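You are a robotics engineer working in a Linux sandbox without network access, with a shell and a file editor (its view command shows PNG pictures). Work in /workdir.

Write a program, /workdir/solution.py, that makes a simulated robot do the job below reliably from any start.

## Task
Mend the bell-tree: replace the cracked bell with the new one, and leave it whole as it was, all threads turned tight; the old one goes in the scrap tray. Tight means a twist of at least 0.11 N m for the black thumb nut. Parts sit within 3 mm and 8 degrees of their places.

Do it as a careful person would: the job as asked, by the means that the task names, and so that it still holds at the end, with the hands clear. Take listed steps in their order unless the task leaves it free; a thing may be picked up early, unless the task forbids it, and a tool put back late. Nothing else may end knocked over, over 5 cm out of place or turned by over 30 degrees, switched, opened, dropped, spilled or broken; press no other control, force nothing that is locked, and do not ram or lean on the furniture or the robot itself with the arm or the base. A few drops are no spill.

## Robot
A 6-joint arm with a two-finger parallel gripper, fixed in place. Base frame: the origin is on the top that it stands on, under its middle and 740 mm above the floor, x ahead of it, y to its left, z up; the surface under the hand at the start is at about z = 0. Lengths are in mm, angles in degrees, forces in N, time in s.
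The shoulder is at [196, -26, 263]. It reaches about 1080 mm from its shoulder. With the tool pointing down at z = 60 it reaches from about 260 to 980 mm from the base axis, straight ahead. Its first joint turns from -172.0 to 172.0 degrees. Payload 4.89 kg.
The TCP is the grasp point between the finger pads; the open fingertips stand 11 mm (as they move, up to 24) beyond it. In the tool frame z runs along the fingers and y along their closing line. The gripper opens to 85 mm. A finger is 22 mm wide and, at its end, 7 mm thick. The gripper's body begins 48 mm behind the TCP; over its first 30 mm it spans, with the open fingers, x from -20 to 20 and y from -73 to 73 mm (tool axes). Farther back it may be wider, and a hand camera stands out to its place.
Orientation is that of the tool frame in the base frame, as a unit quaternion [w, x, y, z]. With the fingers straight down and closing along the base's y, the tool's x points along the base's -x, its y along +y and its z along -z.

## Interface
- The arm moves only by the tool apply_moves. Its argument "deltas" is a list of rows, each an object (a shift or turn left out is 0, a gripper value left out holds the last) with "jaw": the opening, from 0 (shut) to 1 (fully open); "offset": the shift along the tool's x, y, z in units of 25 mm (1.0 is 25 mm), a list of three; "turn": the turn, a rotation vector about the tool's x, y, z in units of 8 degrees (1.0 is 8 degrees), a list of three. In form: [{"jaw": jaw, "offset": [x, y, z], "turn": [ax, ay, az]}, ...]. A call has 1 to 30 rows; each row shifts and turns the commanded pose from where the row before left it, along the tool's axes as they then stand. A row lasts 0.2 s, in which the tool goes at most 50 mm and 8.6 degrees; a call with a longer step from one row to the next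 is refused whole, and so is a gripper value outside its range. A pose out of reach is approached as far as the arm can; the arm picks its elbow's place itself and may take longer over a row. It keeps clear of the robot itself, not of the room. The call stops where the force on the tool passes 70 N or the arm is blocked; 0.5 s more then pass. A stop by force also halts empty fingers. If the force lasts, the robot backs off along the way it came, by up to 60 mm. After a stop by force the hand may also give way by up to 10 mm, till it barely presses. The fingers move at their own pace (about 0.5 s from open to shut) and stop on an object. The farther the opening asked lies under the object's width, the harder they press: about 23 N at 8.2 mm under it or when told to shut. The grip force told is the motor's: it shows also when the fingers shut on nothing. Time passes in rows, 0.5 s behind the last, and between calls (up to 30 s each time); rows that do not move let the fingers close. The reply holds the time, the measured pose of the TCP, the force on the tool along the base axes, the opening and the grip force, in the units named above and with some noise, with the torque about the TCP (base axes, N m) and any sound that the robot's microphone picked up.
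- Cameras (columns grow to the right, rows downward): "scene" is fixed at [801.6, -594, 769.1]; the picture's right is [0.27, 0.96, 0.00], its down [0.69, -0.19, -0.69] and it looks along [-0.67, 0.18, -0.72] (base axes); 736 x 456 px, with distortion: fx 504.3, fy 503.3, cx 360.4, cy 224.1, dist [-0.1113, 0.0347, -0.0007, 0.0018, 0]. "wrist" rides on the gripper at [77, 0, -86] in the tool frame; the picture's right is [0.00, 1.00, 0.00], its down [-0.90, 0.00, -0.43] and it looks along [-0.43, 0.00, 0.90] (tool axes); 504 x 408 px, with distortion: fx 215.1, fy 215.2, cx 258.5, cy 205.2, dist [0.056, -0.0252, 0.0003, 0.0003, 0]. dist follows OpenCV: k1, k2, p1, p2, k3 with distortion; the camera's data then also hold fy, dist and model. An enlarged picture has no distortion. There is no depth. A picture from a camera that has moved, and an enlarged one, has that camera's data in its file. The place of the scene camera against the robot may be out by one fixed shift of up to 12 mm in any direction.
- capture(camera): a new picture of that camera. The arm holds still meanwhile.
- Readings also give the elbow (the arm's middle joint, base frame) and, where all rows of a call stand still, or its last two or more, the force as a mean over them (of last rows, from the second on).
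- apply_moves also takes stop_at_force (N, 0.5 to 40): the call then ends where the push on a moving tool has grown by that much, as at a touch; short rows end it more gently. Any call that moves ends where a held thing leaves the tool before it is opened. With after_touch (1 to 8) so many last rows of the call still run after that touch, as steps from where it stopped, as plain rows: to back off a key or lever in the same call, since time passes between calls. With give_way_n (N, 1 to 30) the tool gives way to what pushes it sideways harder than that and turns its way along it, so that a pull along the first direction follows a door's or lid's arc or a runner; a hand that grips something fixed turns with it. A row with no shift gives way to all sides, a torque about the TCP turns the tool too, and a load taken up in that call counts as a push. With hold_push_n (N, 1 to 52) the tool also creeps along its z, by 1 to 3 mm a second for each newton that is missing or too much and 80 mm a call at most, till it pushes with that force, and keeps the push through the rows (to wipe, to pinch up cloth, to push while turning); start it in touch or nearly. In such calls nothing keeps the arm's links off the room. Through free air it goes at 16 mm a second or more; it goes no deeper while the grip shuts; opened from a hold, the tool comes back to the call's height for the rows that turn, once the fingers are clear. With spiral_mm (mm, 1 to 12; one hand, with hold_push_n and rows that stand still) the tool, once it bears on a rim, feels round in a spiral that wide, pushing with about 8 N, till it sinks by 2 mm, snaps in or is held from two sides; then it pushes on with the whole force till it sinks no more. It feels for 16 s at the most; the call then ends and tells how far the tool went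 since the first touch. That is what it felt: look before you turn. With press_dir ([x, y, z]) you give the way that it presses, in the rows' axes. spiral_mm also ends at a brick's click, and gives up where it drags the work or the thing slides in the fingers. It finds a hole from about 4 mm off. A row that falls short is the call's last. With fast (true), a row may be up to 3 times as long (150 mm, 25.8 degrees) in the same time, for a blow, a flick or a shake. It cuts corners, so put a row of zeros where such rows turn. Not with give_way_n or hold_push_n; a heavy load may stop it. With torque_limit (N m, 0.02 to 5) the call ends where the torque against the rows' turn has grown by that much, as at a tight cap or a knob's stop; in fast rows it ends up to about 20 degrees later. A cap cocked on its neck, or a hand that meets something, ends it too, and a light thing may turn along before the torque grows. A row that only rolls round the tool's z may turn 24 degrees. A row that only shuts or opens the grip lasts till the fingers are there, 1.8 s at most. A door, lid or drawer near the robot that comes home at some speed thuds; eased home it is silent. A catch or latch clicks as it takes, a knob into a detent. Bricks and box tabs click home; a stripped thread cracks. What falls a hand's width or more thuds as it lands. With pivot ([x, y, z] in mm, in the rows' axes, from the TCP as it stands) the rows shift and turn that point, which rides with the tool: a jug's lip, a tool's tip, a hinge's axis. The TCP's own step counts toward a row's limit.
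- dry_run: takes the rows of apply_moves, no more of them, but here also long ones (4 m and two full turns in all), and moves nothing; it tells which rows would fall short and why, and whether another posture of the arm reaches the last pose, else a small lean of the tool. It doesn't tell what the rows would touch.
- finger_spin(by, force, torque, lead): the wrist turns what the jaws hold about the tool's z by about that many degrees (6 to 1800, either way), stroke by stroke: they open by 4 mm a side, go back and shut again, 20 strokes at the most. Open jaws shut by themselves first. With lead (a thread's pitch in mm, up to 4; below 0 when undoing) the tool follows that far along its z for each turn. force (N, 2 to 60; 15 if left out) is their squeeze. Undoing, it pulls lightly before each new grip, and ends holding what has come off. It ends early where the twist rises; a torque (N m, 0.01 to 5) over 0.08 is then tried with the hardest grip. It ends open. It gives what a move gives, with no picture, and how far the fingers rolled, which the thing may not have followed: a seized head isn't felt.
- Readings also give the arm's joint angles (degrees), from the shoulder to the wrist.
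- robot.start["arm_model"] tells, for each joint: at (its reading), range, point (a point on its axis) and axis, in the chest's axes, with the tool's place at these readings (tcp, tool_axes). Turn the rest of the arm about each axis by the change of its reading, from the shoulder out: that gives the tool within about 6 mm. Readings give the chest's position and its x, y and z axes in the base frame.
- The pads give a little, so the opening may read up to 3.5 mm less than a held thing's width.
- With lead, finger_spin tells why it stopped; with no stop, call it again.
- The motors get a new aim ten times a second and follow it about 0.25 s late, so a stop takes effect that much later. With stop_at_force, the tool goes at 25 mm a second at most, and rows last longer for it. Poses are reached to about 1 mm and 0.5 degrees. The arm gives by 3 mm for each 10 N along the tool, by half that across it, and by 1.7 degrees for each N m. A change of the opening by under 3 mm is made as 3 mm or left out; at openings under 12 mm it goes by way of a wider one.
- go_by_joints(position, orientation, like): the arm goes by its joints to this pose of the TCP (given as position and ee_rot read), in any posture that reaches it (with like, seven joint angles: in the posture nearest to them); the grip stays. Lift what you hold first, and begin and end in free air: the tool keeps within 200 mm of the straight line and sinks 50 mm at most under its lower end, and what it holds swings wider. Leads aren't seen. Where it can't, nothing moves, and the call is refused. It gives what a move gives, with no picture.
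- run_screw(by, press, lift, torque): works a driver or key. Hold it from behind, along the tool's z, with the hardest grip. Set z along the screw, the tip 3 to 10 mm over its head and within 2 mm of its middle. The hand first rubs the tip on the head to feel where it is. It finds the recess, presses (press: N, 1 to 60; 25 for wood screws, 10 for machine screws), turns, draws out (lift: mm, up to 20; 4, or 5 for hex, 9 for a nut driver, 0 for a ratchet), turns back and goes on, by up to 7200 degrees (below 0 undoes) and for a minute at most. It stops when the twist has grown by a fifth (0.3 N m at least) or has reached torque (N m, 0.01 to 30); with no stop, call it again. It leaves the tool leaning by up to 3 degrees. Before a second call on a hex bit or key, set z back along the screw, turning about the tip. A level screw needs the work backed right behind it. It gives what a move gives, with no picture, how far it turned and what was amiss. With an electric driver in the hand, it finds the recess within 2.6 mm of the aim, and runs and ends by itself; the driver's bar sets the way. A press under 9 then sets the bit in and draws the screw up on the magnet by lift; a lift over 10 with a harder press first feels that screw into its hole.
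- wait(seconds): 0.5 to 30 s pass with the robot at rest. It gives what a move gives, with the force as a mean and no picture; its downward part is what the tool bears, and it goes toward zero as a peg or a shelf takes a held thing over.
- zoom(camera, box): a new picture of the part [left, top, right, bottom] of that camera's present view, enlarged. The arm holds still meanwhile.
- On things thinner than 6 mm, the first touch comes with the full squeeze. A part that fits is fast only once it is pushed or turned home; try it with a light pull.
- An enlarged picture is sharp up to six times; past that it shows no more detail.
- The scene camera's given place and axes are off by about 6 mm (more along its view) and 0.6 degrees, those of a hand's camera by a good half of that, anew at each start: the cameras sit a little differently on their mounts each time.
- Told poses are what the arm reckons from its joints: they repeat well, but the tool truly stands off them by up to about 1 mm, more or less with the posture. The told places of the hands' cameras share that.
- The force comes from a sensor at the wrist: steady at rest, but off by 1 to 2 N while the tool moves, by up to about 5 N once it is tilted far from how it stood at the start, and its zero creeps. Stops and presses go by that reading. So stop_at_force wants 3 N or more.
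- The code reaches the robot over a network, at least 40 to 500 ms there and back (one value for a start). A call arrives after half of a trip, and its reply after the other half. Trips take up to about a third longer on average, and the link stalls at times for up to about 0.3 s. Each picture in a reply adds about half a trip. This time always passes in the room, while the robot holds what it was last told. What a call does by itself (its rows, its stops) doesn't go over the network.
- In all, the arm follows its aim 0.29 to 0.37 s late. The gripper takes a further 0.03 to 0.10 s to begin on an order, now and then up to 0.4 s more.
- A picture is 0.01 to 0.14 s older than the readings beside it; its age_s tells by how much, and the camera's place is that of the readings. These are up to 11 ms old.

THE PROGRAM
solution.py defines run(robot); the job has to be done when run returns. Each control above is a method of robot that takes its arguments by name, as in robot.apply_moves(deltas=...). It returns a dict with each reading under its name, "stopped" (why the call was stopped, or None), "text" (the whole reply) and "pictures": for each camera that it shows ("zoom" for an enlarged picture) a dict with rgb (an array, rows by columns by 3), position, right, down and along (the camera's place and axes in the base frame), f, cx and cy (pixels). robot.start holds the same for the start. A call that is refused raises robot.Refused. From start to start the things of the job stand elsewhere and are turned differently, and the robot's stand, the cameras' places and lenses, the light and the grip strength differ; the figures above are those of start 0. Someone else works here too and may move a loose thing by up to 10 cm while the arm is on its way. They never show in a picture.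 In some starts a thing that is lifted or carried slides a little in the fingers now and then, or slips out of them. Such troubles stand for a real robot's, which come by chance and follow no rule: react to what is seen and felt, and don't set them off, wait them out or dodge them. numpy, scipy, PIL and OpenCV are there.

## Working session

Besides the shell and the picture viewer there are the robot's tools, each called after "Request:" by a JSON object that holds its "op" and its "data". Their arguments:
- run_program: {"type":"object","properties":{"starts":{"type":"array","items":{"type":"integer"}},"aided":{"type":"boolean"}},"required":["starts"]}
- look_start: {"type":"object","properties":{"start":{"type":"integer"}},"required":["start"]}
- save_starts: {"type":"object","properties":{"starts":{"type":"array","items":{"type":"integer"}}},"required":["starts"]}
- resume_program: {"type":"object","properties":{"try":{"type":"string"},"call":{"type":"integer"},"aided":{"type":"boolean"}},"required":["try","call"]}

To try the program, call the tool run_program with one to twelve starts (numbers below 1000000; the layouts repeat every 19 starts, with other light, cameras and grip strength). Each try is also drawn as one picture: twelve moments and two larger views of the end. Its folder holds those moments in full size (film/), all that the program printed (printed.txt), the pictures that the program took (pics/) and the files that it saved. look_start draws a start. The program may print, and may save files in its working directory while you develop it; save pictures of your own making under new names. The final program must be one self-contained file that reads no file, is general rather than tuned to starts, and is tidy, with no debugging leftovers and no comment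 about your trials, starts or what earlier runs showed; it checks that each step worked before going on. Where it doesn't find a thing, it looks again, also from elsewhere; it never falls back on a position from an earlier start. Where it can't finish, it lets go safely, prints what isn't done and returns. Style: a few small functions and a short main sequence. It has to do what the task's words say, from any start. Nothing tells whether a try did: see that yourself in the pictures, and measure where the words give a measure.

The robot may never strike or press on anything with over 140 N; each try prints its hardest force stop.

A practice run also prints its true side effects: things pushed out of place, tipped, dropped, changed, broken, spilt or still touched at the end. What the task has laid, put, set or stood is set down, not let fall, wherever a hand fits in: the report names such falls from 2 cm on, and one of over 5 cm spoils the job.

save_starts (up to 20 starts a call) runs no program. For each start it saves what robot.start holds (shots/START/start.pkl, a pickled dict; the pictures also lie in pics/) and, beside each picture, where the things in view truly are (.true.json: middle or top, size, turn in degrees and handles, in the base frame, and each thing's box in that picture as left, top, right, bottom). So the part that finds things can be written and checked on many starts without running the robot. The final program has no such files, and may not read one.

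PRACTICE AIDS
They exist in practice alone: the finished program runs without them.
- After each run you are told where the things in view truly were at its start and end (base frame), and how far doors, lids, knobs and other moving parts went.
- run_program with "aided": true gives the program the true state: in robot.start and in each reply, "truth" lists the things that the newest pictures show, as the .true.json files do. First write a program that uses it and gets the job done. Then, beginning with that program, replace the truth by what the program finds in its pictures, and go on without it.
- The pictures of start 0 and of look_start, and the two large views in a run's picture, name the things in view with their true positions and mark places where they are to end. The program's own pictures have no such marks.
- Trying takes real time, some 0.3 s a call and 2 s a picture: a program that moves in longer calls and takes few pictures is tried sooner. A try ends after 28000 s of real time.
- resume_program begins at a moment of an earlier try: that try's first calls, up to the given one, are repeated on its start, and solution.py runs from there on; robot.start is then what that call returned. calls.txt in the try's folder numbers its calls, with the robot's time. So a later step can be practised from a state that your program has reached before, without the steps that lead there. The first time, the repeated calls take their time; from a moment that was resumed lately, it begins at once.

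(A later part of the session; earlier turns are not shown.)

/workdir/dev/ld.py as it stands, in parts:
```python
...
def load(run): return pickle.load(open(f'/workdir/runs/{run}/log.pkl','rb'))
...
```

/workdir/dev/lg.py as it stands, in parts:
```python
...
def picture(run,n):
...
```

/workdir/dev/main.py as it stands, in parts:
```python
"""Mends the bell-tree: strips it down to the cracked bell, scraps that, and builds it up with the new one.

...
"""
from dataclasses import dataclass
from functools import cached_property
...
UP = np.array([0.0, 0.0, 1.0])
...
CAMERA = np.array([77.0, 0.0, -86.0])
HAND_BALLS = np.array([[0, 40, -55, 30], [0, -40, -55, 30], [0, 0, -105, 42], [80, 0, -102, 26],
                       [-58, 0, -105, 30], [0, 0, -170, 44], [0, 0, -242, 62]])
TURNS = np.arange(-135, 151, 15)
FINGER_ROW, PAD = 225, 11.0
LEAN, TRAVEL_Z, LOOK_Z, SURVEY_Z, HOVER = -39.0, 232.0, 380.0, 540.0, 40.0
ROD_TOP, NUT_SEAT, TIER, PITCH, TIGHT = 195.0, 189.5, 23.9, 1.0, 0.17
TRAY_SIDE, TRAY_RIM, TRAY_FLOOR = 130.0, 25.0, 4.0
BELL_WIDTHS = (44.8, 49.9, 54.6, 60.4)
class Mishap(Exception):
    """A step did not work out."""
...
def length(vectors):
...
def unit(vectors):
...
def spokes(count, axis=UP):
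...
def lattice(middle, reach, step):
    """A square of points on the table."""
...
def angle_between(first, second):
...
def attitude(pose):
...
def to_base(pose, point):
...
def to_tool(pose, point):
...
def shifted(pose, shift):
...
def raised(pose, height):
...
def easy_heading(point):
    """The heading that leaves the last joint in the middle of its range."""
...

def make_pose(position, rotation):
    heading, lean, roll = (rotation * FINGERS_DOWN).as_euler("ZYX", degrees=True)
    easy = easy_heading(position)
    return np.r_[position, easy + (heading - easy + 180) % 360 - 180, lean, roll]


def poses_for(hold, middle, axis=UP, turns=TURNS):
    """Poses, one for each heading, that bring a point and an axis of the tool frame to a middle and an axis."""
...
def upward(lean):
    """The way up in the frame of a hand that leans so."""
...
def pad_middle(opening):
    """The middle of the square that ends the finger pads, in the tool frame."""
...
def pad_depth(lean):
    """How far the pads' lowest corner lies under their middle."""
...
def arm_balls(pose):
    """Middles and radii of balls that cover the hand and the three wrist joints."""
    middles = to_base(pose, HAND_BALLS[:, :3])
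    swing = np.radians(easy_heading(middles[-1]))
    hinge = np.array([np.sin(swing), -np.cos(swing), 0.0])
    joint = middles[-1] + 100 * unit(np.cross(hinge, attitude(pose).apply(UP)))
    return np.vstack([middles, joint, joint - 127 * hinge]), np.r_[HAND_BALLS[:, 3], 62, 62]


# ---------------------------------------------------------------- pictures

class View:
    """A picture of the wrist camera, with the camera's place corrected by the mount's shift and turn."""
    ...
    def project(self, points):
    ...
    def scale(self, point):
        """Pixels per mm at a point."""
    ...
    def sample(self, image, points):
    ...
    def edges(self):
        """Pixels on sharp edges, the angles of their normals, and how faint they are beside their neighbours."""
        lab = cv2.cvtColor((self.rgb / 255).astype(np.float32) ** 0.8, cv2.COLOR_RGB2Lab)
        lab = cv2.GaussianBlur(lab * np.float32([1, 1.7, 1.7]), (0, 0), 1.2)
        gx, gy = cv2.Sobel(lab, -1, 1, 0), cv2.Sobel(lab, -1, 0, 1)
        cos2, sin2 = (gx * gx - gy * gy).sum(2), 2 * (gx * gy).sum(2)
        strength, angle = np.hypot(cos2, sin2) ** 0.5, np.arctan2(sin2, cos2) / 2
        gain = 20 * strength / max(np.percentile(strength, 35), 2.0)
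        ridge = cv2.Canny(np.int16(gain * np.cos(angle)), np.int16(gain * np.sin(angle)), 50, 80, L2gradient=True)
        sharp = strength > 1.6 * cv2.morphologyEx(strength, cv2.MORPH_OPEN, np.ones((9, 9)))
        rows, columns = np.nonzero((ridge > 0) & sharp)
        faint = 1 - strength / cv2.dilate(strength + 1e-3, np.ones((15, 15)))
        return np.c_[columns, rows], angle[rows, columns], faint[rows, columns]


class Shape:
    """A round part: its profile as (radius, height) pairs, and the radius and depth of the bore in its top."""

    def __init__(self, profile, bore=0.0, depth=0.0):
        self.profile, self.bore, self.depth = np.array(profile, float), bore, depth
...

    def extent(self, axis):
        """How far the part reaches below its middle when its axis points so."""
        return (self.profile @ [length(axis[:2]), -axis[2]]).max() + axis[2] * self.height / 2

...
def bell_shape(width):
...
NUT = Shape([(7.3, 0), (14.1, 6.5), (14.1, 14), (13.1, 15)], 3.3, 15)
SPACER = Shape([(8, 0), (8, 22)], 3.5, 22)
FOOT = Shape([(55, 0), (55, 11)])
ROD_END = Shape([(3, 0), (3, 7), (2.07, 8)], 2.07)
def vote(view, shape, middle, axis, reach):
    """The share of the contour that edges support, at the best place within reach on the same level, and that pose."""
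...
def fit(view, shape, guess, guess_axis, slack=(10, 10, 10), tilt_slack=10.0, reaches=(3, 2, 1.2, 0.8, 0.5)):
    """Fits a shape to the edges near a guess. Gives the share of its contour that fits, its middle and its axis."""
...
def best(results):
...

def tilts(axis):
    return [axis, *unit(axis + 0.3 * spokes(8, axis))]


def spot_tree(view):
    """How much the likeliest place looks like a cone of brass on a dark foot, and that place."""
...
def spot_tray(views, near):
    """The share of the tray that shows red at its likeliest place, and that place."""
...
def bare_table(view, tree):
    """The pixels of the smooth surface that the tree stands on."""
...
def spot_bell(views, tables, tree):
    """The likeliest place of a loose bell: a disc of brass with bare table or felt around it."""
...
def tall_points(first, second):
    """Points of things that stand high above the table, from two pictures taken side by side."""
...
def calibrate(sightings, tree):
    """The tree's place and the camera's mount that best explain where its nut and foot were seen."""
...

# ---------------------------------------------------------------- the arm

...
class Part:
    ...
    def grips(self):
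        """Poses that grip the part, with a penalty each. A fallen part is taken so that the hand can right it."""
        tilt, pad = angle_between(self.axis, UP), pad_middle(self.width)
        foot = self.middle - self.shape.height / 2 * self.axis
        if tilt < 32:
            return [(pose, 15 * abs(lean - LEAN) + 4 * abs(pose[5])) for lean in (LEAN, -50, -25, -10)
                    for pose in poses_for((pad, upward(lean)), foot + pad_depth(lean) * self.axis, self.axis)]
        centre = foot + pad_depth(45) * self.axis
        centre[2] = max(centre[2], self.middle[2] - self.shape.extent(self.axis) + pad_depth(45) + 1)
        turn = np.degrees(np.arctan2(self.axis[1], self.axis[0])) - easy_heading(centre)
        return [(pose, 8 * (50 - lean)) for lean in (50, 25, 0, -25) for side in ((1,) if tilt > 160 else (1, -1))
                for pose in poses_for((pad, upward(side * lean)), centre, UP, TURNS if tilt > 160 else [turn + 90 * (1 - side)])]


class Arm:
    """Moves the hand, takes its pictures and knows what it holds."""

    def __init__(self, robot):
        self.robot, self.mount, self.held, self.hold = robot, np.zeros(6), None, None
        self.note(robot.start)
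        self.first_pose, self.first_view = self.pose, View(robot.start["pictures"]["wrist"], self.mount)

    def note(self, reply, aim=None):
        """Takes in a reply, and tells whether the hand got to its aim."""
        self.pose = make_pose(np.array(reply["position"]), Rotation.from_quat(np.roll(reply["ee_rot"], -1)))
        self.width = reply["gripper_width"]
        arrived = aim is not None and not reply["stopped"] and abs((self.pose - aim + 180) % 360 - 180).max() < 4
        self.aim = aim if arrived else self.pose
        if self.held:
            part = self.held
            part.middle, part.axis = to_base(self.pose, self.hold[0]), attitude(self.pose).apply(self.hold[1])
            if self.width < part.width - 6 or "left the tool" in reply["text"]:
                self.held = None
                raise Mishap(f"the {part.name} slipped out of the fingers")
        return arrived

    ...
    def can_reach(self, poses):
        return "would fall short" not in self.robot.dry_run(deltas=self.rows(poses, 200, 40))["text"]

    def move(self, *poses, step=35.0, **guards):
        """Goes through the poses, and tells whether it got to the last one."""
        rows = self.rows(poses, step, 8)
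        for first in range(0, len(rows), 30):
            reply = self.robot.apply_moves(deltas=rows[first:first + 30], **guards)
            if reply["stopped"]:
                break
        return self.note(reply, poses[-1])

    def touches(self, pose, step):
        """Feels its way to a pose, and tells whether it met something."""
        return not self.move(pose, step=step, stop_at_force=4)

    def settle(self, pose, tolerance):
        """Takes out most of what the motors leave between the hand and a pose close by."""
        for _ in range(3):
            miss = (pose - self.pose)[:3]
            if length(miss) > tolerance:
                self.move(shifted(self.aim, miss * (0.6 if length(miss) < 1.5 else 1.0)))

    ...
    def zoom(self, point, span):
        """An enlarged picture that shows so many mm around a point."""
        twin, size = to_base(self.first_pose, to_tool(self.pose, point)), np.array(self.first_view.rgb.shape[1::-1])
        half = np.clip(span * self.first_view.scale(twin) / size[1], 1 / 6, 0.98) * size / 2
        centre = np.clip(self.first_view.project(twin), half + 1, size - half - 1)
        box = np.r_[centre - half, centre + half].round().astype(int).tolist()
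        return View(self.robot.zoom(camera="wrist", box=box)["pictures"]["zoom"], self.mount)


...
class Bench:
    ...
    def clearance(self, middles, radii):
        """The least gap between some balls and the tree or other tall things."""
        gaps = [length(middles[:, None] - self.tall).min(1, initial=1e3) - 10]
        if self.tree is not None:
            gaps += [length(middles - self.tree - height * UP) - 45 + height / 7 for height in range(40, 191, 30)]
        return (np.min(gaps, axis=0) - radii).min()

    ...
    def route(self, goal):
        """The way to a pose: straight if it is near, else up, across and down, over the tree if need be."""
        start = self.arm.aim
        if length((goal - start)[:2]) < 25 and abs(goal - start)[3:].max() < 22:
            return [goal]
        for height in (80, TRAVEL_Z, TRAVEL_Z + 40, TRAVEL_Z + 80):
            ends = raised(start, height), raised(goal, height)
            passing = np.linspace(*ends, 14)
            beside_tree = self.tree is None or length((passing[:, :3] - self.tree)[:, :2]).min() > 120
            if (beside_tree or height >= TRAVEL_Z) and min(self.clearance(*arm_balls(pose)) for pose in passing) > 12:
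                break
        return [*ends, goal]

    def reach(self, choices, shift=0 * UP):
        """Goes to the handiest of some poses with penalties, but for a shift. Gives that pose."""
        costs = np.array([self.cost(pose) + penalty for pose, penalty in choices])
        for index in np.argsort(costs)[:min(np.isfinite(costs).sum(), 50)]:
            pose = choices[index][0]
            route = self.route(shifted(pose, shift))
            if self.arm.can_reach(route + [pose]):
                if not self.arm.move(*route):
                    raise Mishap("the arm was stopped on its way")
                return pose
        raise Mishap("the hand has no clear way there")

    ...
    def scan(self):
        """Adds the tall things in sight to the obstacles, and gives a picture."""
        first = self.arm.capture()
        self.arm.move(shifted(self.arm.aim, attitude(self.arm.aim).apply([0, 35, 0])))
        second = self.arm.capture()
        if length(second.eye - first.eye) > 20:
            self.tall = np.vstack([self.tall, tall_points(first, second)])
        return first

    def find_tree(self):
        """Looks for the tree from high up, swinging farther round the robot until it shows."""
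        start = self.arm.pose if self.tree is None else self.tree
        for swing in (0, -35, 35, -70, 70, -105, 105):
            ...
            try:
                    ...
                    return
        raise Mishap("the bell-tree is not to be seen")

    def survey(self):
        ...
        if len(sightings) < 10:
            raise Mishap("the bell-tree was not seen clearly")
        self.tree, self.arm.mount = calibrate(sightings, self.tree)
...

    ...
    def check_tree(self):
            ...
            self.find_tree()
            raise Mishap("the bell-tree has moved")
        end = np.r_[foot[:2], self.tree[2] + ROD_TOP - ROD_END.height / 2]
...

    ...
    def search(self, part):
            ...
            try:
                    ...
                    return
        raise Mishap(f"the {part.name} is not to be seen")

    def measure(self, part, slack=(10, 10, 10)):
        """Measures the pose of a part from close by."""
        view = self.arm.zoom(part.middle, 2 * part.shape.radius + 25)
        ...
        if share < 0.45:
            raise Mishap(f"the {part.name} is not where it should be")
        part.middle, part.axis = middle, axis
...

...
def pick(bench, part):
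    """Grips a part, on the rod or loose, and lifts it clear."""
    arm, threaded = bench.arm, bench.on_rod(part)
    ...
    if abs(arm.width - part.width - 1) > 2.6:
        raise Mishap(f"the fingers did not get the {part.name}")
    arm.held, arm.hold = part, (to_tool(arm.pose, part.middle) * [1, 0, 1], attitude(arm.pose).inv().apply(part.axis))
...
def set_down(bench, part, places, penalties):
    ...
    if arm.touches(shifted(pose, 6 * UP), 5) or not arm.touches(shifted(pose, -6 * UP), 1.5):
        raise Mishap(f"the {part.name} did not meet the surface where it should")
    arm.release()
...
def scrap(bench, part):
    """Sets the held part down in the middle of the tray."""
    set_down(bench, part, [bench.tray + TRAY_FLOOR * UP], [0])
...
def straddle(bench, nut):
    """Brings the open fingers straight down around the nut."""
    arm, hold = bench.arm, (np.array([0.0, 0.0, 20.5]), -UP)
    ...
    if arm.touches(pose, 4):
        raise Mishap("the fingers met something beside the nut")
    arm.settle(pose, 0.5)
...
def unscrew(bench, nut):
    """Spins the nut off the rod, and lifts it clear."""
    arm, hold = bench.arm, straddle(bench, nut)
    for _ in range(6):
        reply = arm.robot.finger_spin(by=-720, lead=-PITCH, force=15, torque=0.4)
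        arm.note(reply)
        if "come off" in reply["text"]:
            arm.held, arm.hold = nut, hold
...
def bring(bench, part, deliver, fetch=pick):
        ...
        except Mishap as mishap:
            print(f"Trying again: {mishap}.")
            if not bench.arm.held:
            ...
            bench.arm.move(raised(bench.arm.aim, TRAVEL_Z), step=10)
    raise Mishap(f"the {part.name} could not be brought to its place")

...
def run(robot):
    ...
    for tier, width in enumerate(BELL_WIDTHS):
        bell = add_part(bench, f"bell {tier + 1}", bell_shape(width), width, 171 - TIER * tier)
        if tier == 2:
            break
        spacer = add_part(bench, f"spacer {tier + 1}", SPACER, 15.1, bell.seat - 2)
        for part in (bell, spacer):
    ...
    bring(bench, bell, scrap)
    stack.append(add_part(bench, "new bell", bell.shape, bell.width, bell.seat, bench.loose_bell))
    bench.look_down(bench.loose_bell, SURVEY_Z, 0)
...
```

View /workdir/pics/m.png

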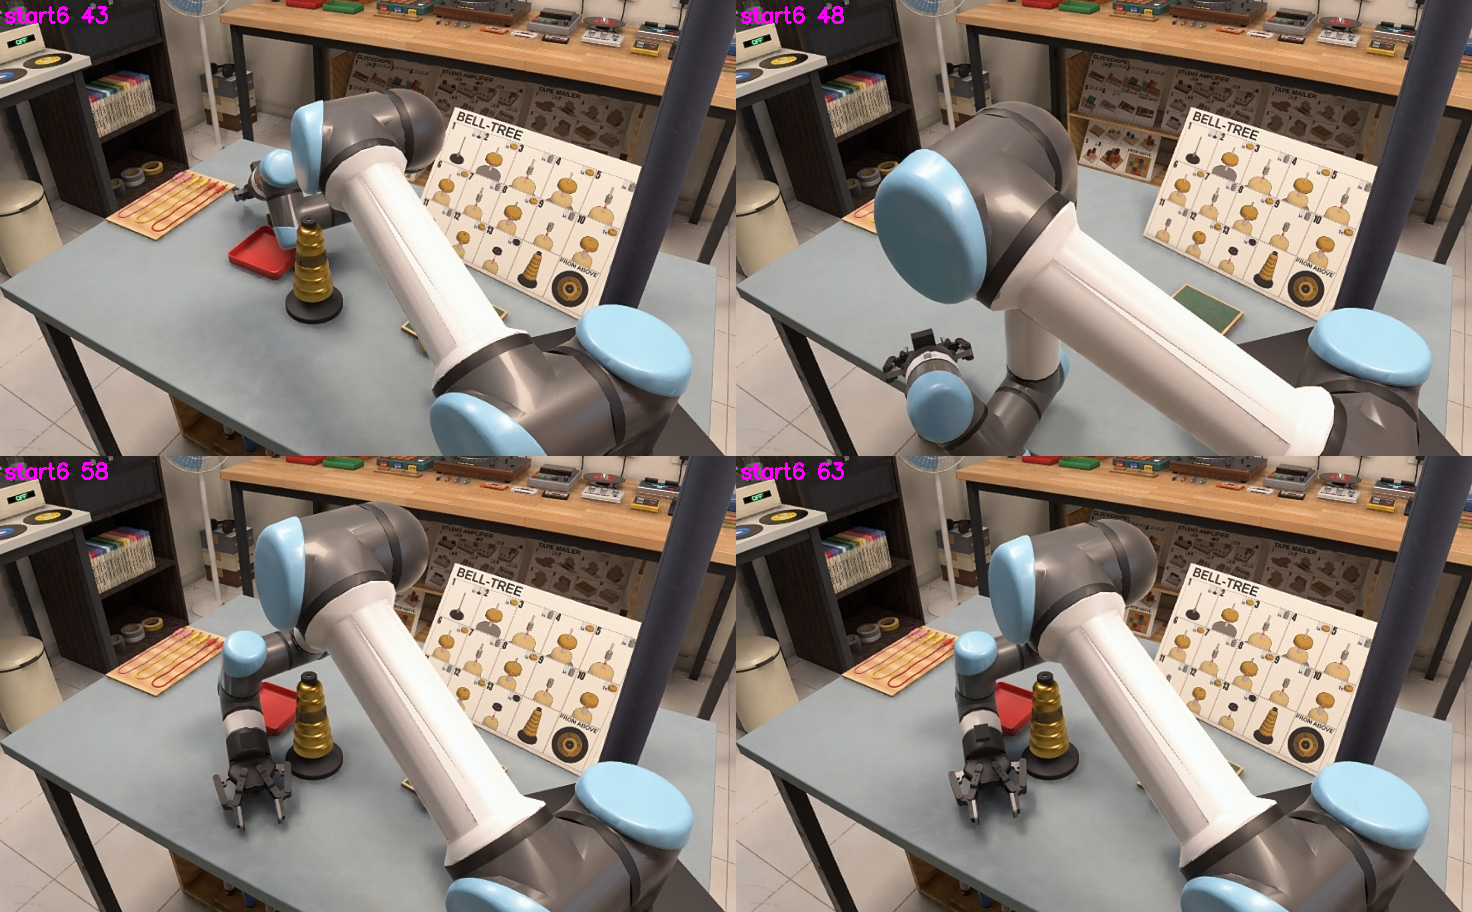

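```bash
cd /workdir && cp dev/main.py dev/main_v1.py && python - <<'E'
import json
d=json.load(open('shots/0/pics/000_scene.true.json'))['things']
print([(t['name'],t.get('centre'),t['size']) for t in d if 'bell' in t['name']])
s=open('dev/main.py').read()
head=s[:s.index('# ---------------------------------------------------------------- the arm')]
head=head.replace('''HAND_BALLS = np.array([[0, 40, -55, 30], [0, -40, -55, 30], [0, 0, -105, 42], [80, 0, -102, 26],
                       [-58, 0, -105, 30], [0, 0, -170, 44], [0, 0, -242, 62]])''','''HAND_BALLS = np.array([[0, 40, -55, 30], [0, -40, -55, 30], [0, 0, -105, 42], [80, 0, -102, 22],
                       [-30, 0, -105, 30], [0, 0, -170, 44], [0, 0, -242, 68]])''')
head=head.replace("np.r_[HAND_BALLS[:, 3], 62, 62]","np.r_[HAND_BALLS[:, 3], 80, 80]")
head=head.replace('''        return np.c_[columns, rows], angle[rows, columns], faint[rows, columns]
''','''        return np.c_[columns, rows], angle[rows, columns], faint[rows, columns]

    def blank(self, point, radius):
        """Forgets the edges around a point."""
        keep = length(self.edges[0] - self.project(point)) > radius * self.scale(point)
        self.edges = tuple(values[keep] for values in self.edges)
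''')
head=head.replace('''def tilts(axis):
    return [axis, *unit(axis + 0.3 * spokes(8, axis))]
''','''def tilts(axis, most):
    """An axis, and others evenly spread around it up to some angle."""
    return [axis] + [np.cos(tilt) * axis + np.sin(tilt) * spoke for tilt in np.radians(np.arange(20, most + 1, 20))
                     for spoke in spokes(int(17 * np.sin(tilt)) + 1, axis)]


def recognise(view, shape, middle, axes):
    """The best fit of a shape near a place, begun from the first of some axes and from the likeliest others."""
    first, *others = [vote(view, shape, middle, axis, 15) for axis in axes]
    others.sort(key=lambda guess: -guess[0])
    return best(fit(view, shape, *guess[1:]) for guess in [first, *others[:1 + len(others) // 16]])
''')
open('dev/head.py','w').write(head)
E
cat > dev/tail.py <<'E'
# ---------------------------------------------------------------- the parts and the arm

@dataclass(eq=False)
class Part:
    """A part of the tree, the height of its middle on the rod, and where it is now."""
    name: str
    shape: Shape
    seat: float
    middle: np.ndarray
    axis: np.ndarray

    def grips(self):
        """Poses that grip the part, with a penalty each."""
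        if angle_between(self.axis, UP) > 32:
            return self.righting_grips(self.axis) + (self.righting_grips(-self.axis) if self.shape is SPACER else [])
        pad, foot = pad_middle(2 * self.shape.radius), self.middle - self.shape.height / 2 * self.axis
        return [(pose, 15 * abs(lean - LEAN) + 4 * abs(pose[5])) for lean in (LEAN, -50, -25, -10)
                for pose in poses_for((pad, upward(lean)), foot + pad_depth(lean) * self.axis, self.axis)]

    def righting_grips(self, axis):
        """Grips of a fallen part: the more the hand leans toward its top, the farther it can right it."""
        pad, centre = pad_middle(2 * self.shape.radius), self.middle + (pad_depth(45) - self.shape.height / 2) * axis
        centre[2] = max(centre[2], self.middle[2] - self.shape.extent(axis[2]) + pad_depth(45) + 0.5)
        toward = np.degrees(np.arctan2(axis[1], axis[0])) - easy_heading(centre)
        turns = TURNS if axis[2] < -0.96 else toward + np.arange(0, 360, 90)
        return [(pose, 20 * max(angle_between(attitude(pose).apply(upward(-10)), axis), 40))
                for lean in (-50, -25, 0, 20, 40, 50) for pose in poses_for((pad, upward(lean)), centre, UP, turns)]

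    def grip_at(self, pose):
        """The width that fingers in a pose will shut on, and the part's middle and axis in their frame after that."""
        point, axis = to_tool(pose, self.middle) * [1, 0, 1], attitude(pose).inv().apply(self.axis)
        if abs(axis[1]) > 0.7:
            return self.shape.height, (point, axis)
        return 2 * self.shape.radius, (point, unit(axis * [1, 0, 1]) * (-np.sign(axis[2]) if self.shape is SPACER else 1))


class Arm:
    """Moves the hand, takes its pictures and knows what it holds."""

    def __init__(self, robot):
        self.robot, self.mount = robot, np.zeros(6)
        self.held = self.hold = self.held_width = None
        self.note(robot.start)
        self.first_pose, self.first_view = self.pose, View(robot.start["pictures"]["wrist"], self.mount)

    def note(self, reply, aim=None):
        """Takes in a reply, and tells whether the hand got to its aim."""
        self.pose = make_pose(np.array(reply["position"]), Rotation.from_quat(np.roll(reply["ee_rot"], -1)))
        self.width = reply["gripper_width"]
        arrived = aim is not None and not reply["stopped"] and abs((self.pose - aim + 180) % 360 - 180).max() < 4
        self.aim = aim if arrived else self.pose
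        if self.held:
            part = self.held
            part.middle, part.axis = to_base(self.pose, self.hold[0]), attitude(self.pose).apply(self.hold[1])
            if self.width < self.held_width - 6 or "left the tool" in reply["text"]:
                self.held = None
                raise Mishap(f"the {part.name} slipped out of the fingers")
        return arrived

    def rows(self, poses, step, turn):
        path = [self.aim]
        for pose in poses:
            change = pose - path[-1]
            count = np.ceil(max(length(change[:3]) / step, abs(change[3:]).sum() / turn))
            path += list(np.linspace(path[-1], pose, int(count) + 1)[1:])
        return [{"offset": (to_tool(old, new[:3]) / 25).tolist(),
                 "turn": ((attitude(old).inv() * attitude(new)).as_rotvec(degrees=True) / 8).tolist()}
                for old, new in zip(path, path[1:])] or [{}]

    def can_reach(self, poses):
        return "would fall short" not in self.robot.dry_run(deltas=self.rows(poses, 200, 40))["text"]

    def move(self, *poses, step=35.0, **guards):
        """Goes through the poses, and tells whether it got to the last one."""
        rows = self.rows(poses, step, 8)
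        for first in range(0, len(rows), 30):
            reply = self.robot.apply_moves(deltas=rows[first:first + 30], **guards)
            if reply["stopped"]:
                break
        return self.note(reply, poses[-1])

    def touches(self, pose, step, force=4):
        """Feels its way to a pose, and tells whether it met something."""
        return not self.move(pose, step=step, stop_at_force=force)

    def settle(self, pose, tolerance):
        """Takes out most of what the motors leave between the hand and a pose close by."""
        for _ in range(3):
            miss = (pose - self.pose)[:3]
            if length(miss) > tolerance:
                self.move(shifted(self.aim, miss * (0.6 if length(miss) < 1.5 else 1.0)))

    def jaws(self, opening):
        self.note(self.robot.apply_moves(deltas=[{"jaw": min(opening / OPEN, 1)}, {}]), self.aim)

    def grip(self, part):
        self.jaws(0)
        width, hold = part.grip_at(self.pose)
        if abs(self.width - width) > 2.8:
            raise Mishap(f"the fingers did not get the {part.name}")
        self.held, self.hold, self.held_width = part, hold, self.width

    def release(self):
        self.held = None
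        self.jaws(self.width + 16)
        self.move(shifted(self.aim, HOVER * UP), step=10)
        self.jaws(OPEN)

    def spin(self, way, torque):
        """Spins the nut along its thread until the wrist stops by itself, and tells why it did."""
        for _ in range(6):
            reply = self.robot.finger_spin(by=720 * way, lead=PITCH * way, force=15, torque=torque)
            self.note(reply)
            if reply["stopped"]:
                break
        return reply["stopped"] or "it turns without end"

    def capture(self):
        return View(self.robot.capture(camera="wrist")["pictures"]["wrist"], self.mount)

    def zoom(self, point, span):
        """An enlarged picture that shows so many mm around a point."""
        twin, size = to_base(self.first_pose, to_tool(self.pose, point)), np.array(self.first_view.rgb.shape[1::-1])
        half = np.clip(span * self.first_view.scale(twin) / size[1], 1 / 6, 0.98) * size / 2
        centre = np.clip(self.first_view.project(twin), half + 1, size - half - 1)
        box = np.r_[centre - half, centre + half].round().astype(int).tolist()
        return View(self.robot.zoom(camera="wrist", box=box)["pictures"]["zoom"], self.mount)


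# ---------------------------------------------------------------- the work place

class Bench:
    """Knows what stands where, and finds the hand a clear way there."""

    def __init__(self, arm):
        self.arm, self.parts, self.tall = arm, [], np.empty((0, 3))
        self.tree = self.tray = self.spots = None
        self.goal, self.failed_goals = arm.pose, []

    def on_rod(self, part):
        return length((part.middle - self.tree)[:2]) < 4 and abs(part.middle[2] - part.seat) < 10

    def clearance(self, middles, radii):
        """The least gap between some balls and the tree or other tall things."""
        gaps = [length(middles[:, None] - self.tall).min(1, initial=1e3) - 10]
        if self.tree is not None:
            gaps += [length(middles - self.tree - height * UP) - 45 + height / 7 for height in range(40, 191, 30)]
        return (np.min(gaps, axis=0) - radii).min()

    def snags(self, pose, opening):
        """Whether the hand or a fingertip would come down on a low thing beside its aim."""
        if not self.parts or pose[2] > 80:
            return False
        things = np.array([[*self.tree[:2], FOOT.height, FOOT.radius], [*self.tray[:2], TRAY_RIM, 0.7 * TRAY_SIDE]]
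                          + [[*part.middle + part.shape.extent(-part.axis[2]) * UP, part.shape.radius] for part in self.parts])
        things = things[length(things[:, :2] - to_base(pose, pad_middle(opening))[:2]) > things[:, 3]]
        balls = np.vstack([HAND_BALLS, [[0, side * opening / 2, pad_middle(opening)[2], PAD] for side in (-1, 1)]])
        apart = to_base(pose, balls[:, :3])[:, None] - things[:, :3]
        return (np.hypot((length(apart[..., :2]) - things[:, 3]).clip(0), apart[..., 2].clip(0)) < balls[:, 3:]).any()

    def cost(self, pose):
        """How awkward a pose is: close to tall things, cramped, stretched, far off, or like one that failed."""
        middles, radii = arm_balls(pose)
        gap, heights = self.clearance(middles, radii), middles[:, 2] - radii
        if gap < 3 or heights.min() < 0 or heights[-3:].min() < 30:
            return np.inf
        stretch = max(abs(length(middles[-1] - [60, 0, 263]) - 560) - 140, 0)
        turn = max(abs(pose[3] - easy_heading(pose)) - 75, 0) + abs(pose[3:] - self.arm.aim[3:]).sum() / 2
        alike = [length((pose - goal)[:3]) < 40 and (pose[3] - goal[3] + 25) % 180 < 50 for goal in self.failed_goals]
        return 5 * max(45 - gap, 0) + stretch + turn + 400 * sum(alike)

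    def route(self, goal):
        """The way to a pose: straight if it is near, else up, across and down, over the tree if need be."""
        start = self.arm.aim
        if length((goal - start)[:2]) < 25 and abs(goal - start)[3:].max() < 22:
            return [goal]
        for height in (100, TRAVEL_Z, TRAVEL_Z + 40, TRAVEL_Z + 80):
            ends = raised(start, height), raised(goal, height)
            passing = np.linspace(*ends, 14)
            beside_tree = self.tree is None or length((passing[:, :3] - self.tree)[:, :2]).min() > 120
            if (beside_tree or height >= TRAVEL_Z) and min(self.clearance(*arm_balls(pose)) for pose in passing) > 12:
                break
        return [*ends, goal]

    def reach(self, choices, shift=0 * UP):
        """Goes to the handiest of some poses with penalties, but for a shift. Gives that pose."""
        costs = np.array([self.cost(pose) + penalty for pose, penalty in choices])
        for index in np.argsort(costs)[:min(np.isfinite(costs).sum(), 50)]:
            self.goal = choices[index][0]
            route = self.route(shifted(self.goal, shift))
            if self.arm.can_reach(route + [self.goal]):
                if not self.arm.move(*route):
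                    raise Mishap("the arm was stopped on its way")
                return self.goal
        raise Mishap("the hand has no clear way there")

    def look_down(self, place, height, turn=0):
        """Brings the camera straight over a place."""
        self.reach(list(zip(poses_for((CAMERA, upward(-25)), np.r_[place[:2], height]), 5 * abs(TURNS - turn))))

    def look_aslant(self, place):
        """Brings the camera to where it sees a place aslant, past the tree and past the fingers."""
        sight = (LOOK_Z - place[2]) / np.cos(np.radians(22)) * -upward(-3)
        poses = poses_for((CAMERA + sight, upward(-25)), place)
        gaps = [length((to_base(pose, CAMERA + 0.75 * sight) - self.tree)[:2]) for pose in poses]
        self.reach([(pose, 4 * max(90 - gap, 0)) for pose, gap in zip(poses, gaps)])


# ---------------------------------------------------------------- finding things

def scan(bench):
    """Adds the tall things in sight to the obstacles, and gives a picture."""
    arm, first = bench.arm, bench.arm.capture()
    if arm.move(shifted(arm.aim, attitude(arm.aim).apply([0, 35, 0]))):
        points = tall_points(first, arm.capture())
        bench.tall = np.vstack([bench.tall, points[length((points - bench.tree)[:, :2]) > 65]])
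    return first


def find_tree(bench):
    """Looks for the tree from high up, swinging farther round the robot until it shows."""
    start = bench.arm.pose if bench.tree is None else bench.tree
    for bearing in np.arctan2(start[1], start[0]) + np.radians([0, -35, 35, -70, 70, -105, 105]):
        with suppress(Mishap):
            bench.look_down(600 * np.array([np.cos(bearing), np.sin(bearing)]), SURVEY_Z)
            score, place = spot_tree(bench.arm.capture())
            if score > 0.2:
                bench.look_down(place, SURVEY_Z)
                share, middle, _ = vote(bench.arm.zoom(place, 200), FOOT, place + FOOT.height / 2 * UP, UP, 30)
                if share > 0.6:
                    bench.tree = middle * [1, 1, 0]
                    return
    raise Mishap("the bell-tree is not to be seen")


def survey(bench):
    """Finds the tree and the obstacles, and calibrates the camera. Gives pictures of all that is around."""
    find_tree(bench)
    views, sightings = [], []
    for height, turn in ((SURVEY_Z, 0), (SURVEY_Z, -90), (SURVEY_Z, 90), (LOOK_Z, 90), (LOOK_Z, -90), (LOOK_Z, 0)):
        bench.look_down(bench.tree, height, turn)
        view = bench.arm.zoom(bench.tree, 150)
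        for shape, level in ((NUT, NUT_SEAT), (FOOT, FOOT.height / 2)):
            share, middle, _ = fit(view, shape, *vote(view, shape, bench.tree + level * UP, UP, 15)[1:], 30, 0.01)
            if share > 0.55:
                sightings.append((view, middle, level, shape.radius))
        if height == SURVEY_Z:
            views.append(scan(bench))
    if len(sightings) < 10:
        raise Mishap("the bell-tree was not seen clearly")
    bench.tree, bench.arm.mount = calibrate(sightings, bench.tree)
    return [View(view.picture, bench.arm.mount) for view in views]


def chart(bench, views):
    """Notes the tree's parts, the tray and the free spots on the table. Gives the rough place of the spare bell."""
    kinds = [("nut", NUT, NUT_SEAT)]
    for tier, width in enumerate(BELL_WIDTHS):
        seat = TOP_SEAT - TIER * tier
        kinds += [(f"bell {tier + 1}", bell_shape(width), seat), (f"spacer {tier + 1}", SPACER, seat - 2)]
    bench.parts = [Part(name, shape, seat, bench.tree + seat * UP, UP) for name, shape, seat in kinds]
    tables, places = [bare_table(view, bench.tree) for view in views], lattice(bench.tree, 400, 10)
    bare = np.any([view.sample(table, places) for view, table in zip(views, tables)], axis=0)
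    bench.spots = places[ndimage.distance_transform_edt(bare.reshape(81, 81), 10).ravel() >= 50]
    bench.tray = spot_tray(views, bench.tree)[1]
    return spot_bell(views, tables, bench.tree)


def check_tree(bench):
    """Measures anew where the rod stands, from above it."""
    view, foot = bench.arm.zoom(bench.tree + 100 * UP, 130), bench.tree + FOOT.height / 2 * UP
    share, foot, _ = fit(view, FOOT, *vote(view, FOOT, foot, UP, 15)[1:], (10, 10, 0.01), 0.01)
    if share < 0.4:
        find_tree(bench)
        raise Mishap("the bell-tree has moved")
    end = np.r_[foot[:2], bench.tree[2] + ROD_TOP - ROD_END.height / 2]
    share, rod, _ = fit(bench.arm.zoom(end, 40), ROD_END, end, UP, (2, 2, 0.01), 0.01, (1.2, 0.8, 0.5, 0.3))
    bench.tree = np.r_[(rod if share > 0.4 else foot)[:2], bench.tree[2]]


def look_around(bench, near):
    """Yields places on the table, first one and then a ring around it, each with the camera trained on it."""
    for place in np.r_[near[:2], 18] + np.vstack([0 * UP, 200 * spokes(6)]):
        with suppress(Mishap):
            bench.look_aslant(place)
            yield place


def find_tray(bench):
    for place in look_around(bench, bench.tray):
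        share, tray = spot_tray([bench.arm.capture()], place)
        if share > 0.4:
            bench.look_aslant(tray)
            bench.tray = spot_tray([bench.arm.capture()], tray)[1]
            return
    raise Mishap("the scrap tray is not to be seen")


def likely_places(bench, part):
    """Yields places where a lost part may be: on the tree if it was last there, then wherever its outline shows."""
    if length((part.middle - bench.tree)[:2]) < 50:
        yield from (bench.tree + level * UP for level in (part.seat, ROD_TOP - 8))
    for near in look_around(bench, part.middle):
        view = bench.arm.zoom(near, 340)
        for other in bench.parts:
            if other is not part:
                view.blank(other.middle, other.shape.radius + 5)
        for _ in range(3):
            share, place, _ = best(vote(view, part.shape, near, axis, 190) for axis in tilts(UP, 180))
            if share < 0.5:
                break
            yield place
            view.blank(place, part.shape.radius + 5)


def identify(bench, part, place):
    """Takes a close look at a place, and notes the part's pose if it is there, and not just one like it."""
    view = bench.arm.zoom(place, 2 * part.shape.radius + 50)
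    share, middle, axis = recognise(view, part.shape, place, tilts(UP, 100 if part.shape is SPACER else 180))
    twins = [other for other in bench.parts if other is not part and abs(other.shape.radius - part.shape.radius) < 4
             and length(np.cross(other.middle - view.eye, unit(middle - view.eye))) < 5]
    if share < 0.65 or abs(middle[2] - place[2]) > 22 or twins:
        return False
    part.middle, part.axis = middle, axis
    return True


def search(bench, part):
    for place in likely_places(bench, part):
        with suppress(Mishap):
            bench.look_aslant(place)
            if identify(bench, part, place):
                return
    raise Mishap(f"the {part.name} is not to be seen")


def find_spare(bench, place):
    """Finds the new bell. No two bells of the tree are alike, so its size tells which one it stands in for."""
    bench.look_down(place, SURVEY_Z)
    scan(bench)
    bench.look_aslant(place)
    view = bench.arm.zoom(place, 120)
    share, middle, axis, old = best((*vote(view, bell.shape, place, axis, 20), bell)
                                    for bell in bench.parts[1::2] for axis in tilts(UP, 20))
    new = Part("new bell", old.shape, old.seat, middle, axis)
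    if not identify(bench, new, middle):
        raise Mishap("the new bell is not to be seen")
    old.name = "cracked bell"
    bench.parts.append(new)
    return old, new


def measure(bench, part):
    """Measures the pose of a part from close by."""
    arm = bench.arm
    view = arm.zoom(part.middle, 2 * part.shape.radius + 25)
    share, middle, axis = recognise(view, part.shape, part.middle, tilts(part.axis, 20))
    if share < 0.45:
        raise Mishap(f"the {part.name} is not where it should be")
    part.middle, part.axis = middle, axis
    if part is arm.held:
        arm.hold = to_tool(arm.pose, middle), attitude(arm.pose).inv().apply(axis)


def in_tray(bench, part):
    return bench.arm.capture().share("red", part.middle[None], 38 * spokes(24))[0] > 0.4


# ---------------------------------------------------------------- steps

def pick(bench, part):
    """Grips a part, on the rod or loose, and lifts it clear."""
    arm, threaded = bench.arm, bench.on_rod(part)
    if threaded:
        part.middle, part.axis = bench.tree + part.seat * UP, UP
    for _ in range(4):
        middle, axis = part.middle, part.axis
        choices = [(pose, penalty + 2000 * bench.snags(pose, part.grip_at(pose)[0] + 10)) for pose, penalty in part.grips()]
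        pose = bench.reach(choices, HOVER * (axis if axis[2] > 0.85 else UP))
        if threaded:
            check_tree(bench)
            part.middle = bench.tree + part.seat * UP
        else:
            measure(bench, part)
        if length(part.middle - middle) < 8 and angle_between(part.axis, axis) < 3:
            break
    pose = shifted(pose, part.middle - middle)
    arm.jaws(part.grip_at(pose)[0] + 13)
    if arm.touches(pose, 5):
        arm.move(shifted(arm.aim, 2 * UP))
    else:
        arm.settle(pose, 0.8)
    arm.grip(part)
    if arm.touches(shifted(arm.aim, (ROD_TOP - 6 - part.seat + part.shape.depth if threaded else 15) * UP), 5, force=7):
        arm.release()
        raise Mishap(f"the {part.name} caught on something")


def check_hold(bench, part):
    measure(bench, part)
    if angle_between(bench.arm.hold[1], upward(LEAN)) > 17:
        raise Mishap(f"the {part.name} needs another grip")


def set_down(bench, part, places):
    """Sets the held part down by touch, as upright as the hand can, at the handiest of some places."""
    arm, (point, axis) = bench.arm, bench.arm.hold
    ways = [axis] if axis[2] < -0.6 and abs(axis[1]) < 0.3 else [upward(lean) for lean in (-72, -58, 0, 45)]
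    choices = [(pose, length(place - bench.tree) + 20 * angle_between(way, axis) + 2000 * bench.snags(pose, OPEN))
               for way in ways for place in places
               for pose in poses_for((point, way), place + part.shape.extent(way @ axis) * UP, turns=TURNS[1::2])]
    pose = bench.reach(choices, 36 * UP)
    if arm.touches(shifted(pose, 5 * UP), 4):
        landed = arm.pose[2] < pose[2] + 10
    else:
        landed = arm.touches(shifted(pose, -8 * UP), 1.5)
    if not landed:
        raise Mishap(f"the {part.name} did not meet the surface where it should")
    arm.release()
    measure(bench, part)


def park(bench, part):
    """Sets the held part on the bare table near the tree, well apart from other things."""
    others = [other.middle for other in bench.parts if other is not part]
    apart = length((bench.spots[:, None] - others)[..., :2]).min(1)
    spots = bench.spots[(apart > 80) & (length(bench.spots[:, None] - [bench.tree, bench.tray]).min(1) > 125)]
    set_down(bench, part, spots[np.argsort(length(spots - bench.tree))[:240:10]])
    if in_tray(bench, part):
        raise Mishap("the tray has moved")


def scrap(bench, part):
    """Sets the held part down in the middle of the tray."""
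    check_hold(bench, part)
    set_down(bench, part, [bench.tray + TRAY_FLOOR * UP])
    if not in_tray(bench, part):
        raise Mishap("the tray has moved")


def thread(bench, part):
    """Lowers the held part over the rod until it sits; the nut, until it sits on the thread."""
    arm, entry = bench.arm, ROD_TOP - part.shape.height / 2 + part.shape.depth
    check_hold(bench, part)
    for nudge in np.vstack([np.zeros((3, 3)), 0.8 * spokes(5)]):
        bench.reach([(pose, 0) for pose in poses_for(arm.hold, bench.tree + part.seat * UP)], (entry + 4 - part.seat) * UP)
        check_hold(bench, part)
        arm.settle(shifted(arm.pose, (bench.tree + nudge - part.middle) * [1, 1, 0]), 0.6)
        if not any(arm.touches(shifted(arm.aim, (bench.tree[2] + level - part.middle[2]) * UP), step)
                   for level, step in ((entry - 4, 1), (min(part.seat + 5, entry - 4), 5), (part.seat - 5, 1.5))):
            break
        if part.middle[2] - bench.tree[2] < (entry - 4 if part.shape is NUT else part.seat + 3):
            arm.release()
            check_tree(bench)
            if bench.on_rod(part):
                return
            break
        arm.move(shifted(arm.aim, (entry + 4 - part.middle[2]) * UP), step=5)
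    raise Mishap(f"the {part.name} did not go onto the rod")


def straddle(bench, nut):
    """Brings the open fingers straight down around the nut."""
    arm = bench.arm
    bench.look_down(bench.tree, LOOK_Z - 20)
    check_tree(bench)
    nut.middle, nut.axis = np.r_[bench.tree[:2], nut.middle[2]], UP
    pose = bench.reach([(poses_for(NUT_HOLD, nut.middle, turns=[0])[0], 0)], 25 * UP)
    arm.jaws(2 * NUT.radius + 15)
    if arm.touches(pose, 4):
        raise Mishap("the fingers met something beside the nut")
    arm.settle(pose, 0.5)


def unscrew(bench, nut):
    """Spins the nut off the rod, and lifts it clear."""
    arm = bench.arm
    straddle(bench, nut)
    outcome = arm.spin(-1, 0.4)
    if "come off" not in outcome:
        raise Mishap(f"the nut did not come off: {outcome}")
    nut.middle = to_base(arm.pose, NUT_HOLD[0])
    arm.grip(nut)
    arm.move(shifted(arm.aim, 15 * UP), step=5)


def fasten(bench, nut):
    """Sets the held nut on the rod and spins it down until it is tight on the top bell."""
    thread(bench, nut)
    straddle(bench, nut)
    outcome, seat = bench.arm.spin(1, TIGHT), bench.tree + nut.seat * UP
    bench.arm.release()
    bench.look_aslant(seat)
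    if "torque asked for" not in outcome or not identify(bench, nut, seat) or length(nut.middle - seat) > 3:
        raise Mishap(f"the nut is not tight in its place: {outcome}")


def clear_hand(bench):
    """Parks what the hand holds, and takes it up and away."""
    arm = bench.arm
    if arm.held:
        arm.move(shifted(arm.aim, 20 * UP), step=5)
        park(bench, arm.held)
    else:
        arm.release()
    arm.move(raised(arm.aim, TRAVEL_Z), step=20)


def bring(bench, part, deliver):
    """Fetches a part and delivers it. After a mishap it looks at everything anew and begins again."""
    bench.failed_goals = []
    for attempt in range(ATTEMPTS):
        try:
            if attempt:
                clear_hand(bench)
                bench.look_down(bench.tree, LOOK_Z)
                check_tree(bench)
                find_tray(bench)
                search(bench, part)
            (unscrew if part.shape is NUT and bench.on_rod(part) else pick)(bench, part)
            return deliver(bench, part)
        except (Mishap, bench.arm.robot.Refused) as mishap:
            print(f"Trying again: {mishap}.")
            bench.failed_goals.append(bench.goal)
    raise Mishap(f"the {part.name} could not be brought to its place")


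def plan(bench):
    """Looks the work place over, and lists which part is to go where."""
    for _ in range(3):
        with suppress(Mishap):
            old, new = find_spare(bench, chart(bench, survey(bench)))
            find_tray(bench)
            nut, *above = bench.parts[:bench.parts.index(old)]
            return ([(part, park) for part in (nut, *above)] + [(old, scrap)]
                    + [(part, thread) for part in (new, *reversed(above))] + [(nut, fasten)])
    raise Mishap("the bell-tree, the new bell and the tray were not all found")


def run(robot):
    bench, moves = Bench(Arm(robot)), []
    try:
        moves = plan(bench)
        while moves:
            bring(bench, *moves[0])
            moves.pop(0)
    except (Mishap, robot.Refused) as mishap:
        print(f"The bell-tree is not mended: {mishap}.")
        for part, deliver in moves:
            print(f"Not done: {deliver.__name__} the {part.name}.")
        with suppress(Mishap, robot.Refused):
            clear_hand(bench)
E
python - <<'E'
s=open('/workdir/dev/head.py').read()
s=s.replace("from dataclasses","from contextlib import suppress\nfrom dataclasses")
s=s.replace("FINGER_ROW, PAD = 225, 11.0","NUT_HOLD = 20.5 * UP, -UP\nFINGER_ROW, PAD, OPEN, ATTEMPTS = 225, 11.0, 85.0, 14")
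s=s.replace("ROD_TOP, NUT_SEAT, TIER, PITCH, TIGHT = 195.0, 189.5, 23.9, 1.0, 0.17","ROD_TOP, NUT_SEAT, TOP_SEAT, TIER, PITCH, TIGHT = 195.0, 189.5, 171.0, 23.9, 1.0, 0.17")
s=s.replace('''    def extent(self, axis):
        """How far the part reaches below its middle when its axis points so."""
        return (self.profile @ [length(axis[:2]), -axis[2]]).max() + axis[2] * self.height / 2''','''    def extent(self, rise):
        """How far the part reaches below its middle, for an axis with this upward share."""
        return (self.profile @ [np.sqrt(max(1 - rise ** 2, 0)), -rise]).max() + rise * self.height / 2''')
open('/workdir/dev/main.py','w').write(s+open('/workdir/dev/tail.py').read())
import pickle
L=pickle.load(open('/workdir/runs/012_start11/log.pkl','rb'))
print([ (r['stopped']) for n,k,r in L if n=='finger_spin'])
print([r['truth'] for n,k,r in L if n=='zoom'][20][:2])
E
rm dev/head.py dev/tail.py
```

```text
[('bell tree stand', [229.0, -491.0, 97.0], [110.0, 110.0, 195.0]), ('brass bell', [229.0, -491.0, 52.0], [76.0, 72.0, 22.0]), ('brass bell', [229.0, -491.0, 75.0], [70.0, 66.0, 22.0]), ('brass bell', [229.0, -491.0, 99.0], [64.0, 60.0, 22.0]), ('new bell', [-9.0, -339.0, 23.0], [57.0, 55.0, 22.0]), ('brass bell', [229.0, -491.0, 147.0], [52.0, 50.0, 22.0]), ('brass bell', [229.0, -491.0, 171.0], [47.0, 45.0, 22.0]), ('cracked bell', [229.0, -491.0, 123.0], [57.0, 55.0, 22.0]), ('bell tree leaflet', [-177.0, -459.0, 133.0], [420.0, 193.0, 265.0])]
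[None, None, None, 'it has come off its thread and is still held', None, None, None, 'the twist at the wrist rose to the torque asked for']
[{'name': 'bell tree stand', 'centre': [551.0, -286.0, 97.0], 'size': [110.0, 110.0, 195.0], 'yaw': 159.0, 'tilt': 0, 'foot_top_z': [0.0, 195.0]}, {'name': 'brass bell', 'centre': [551.0, -286.0, 52.0], 'size': [76.0, 72.0, 22.0], 'yaw': 159.0, 'tilt': 0, 'foot_top_z': [41.0, 63.0]}]
```

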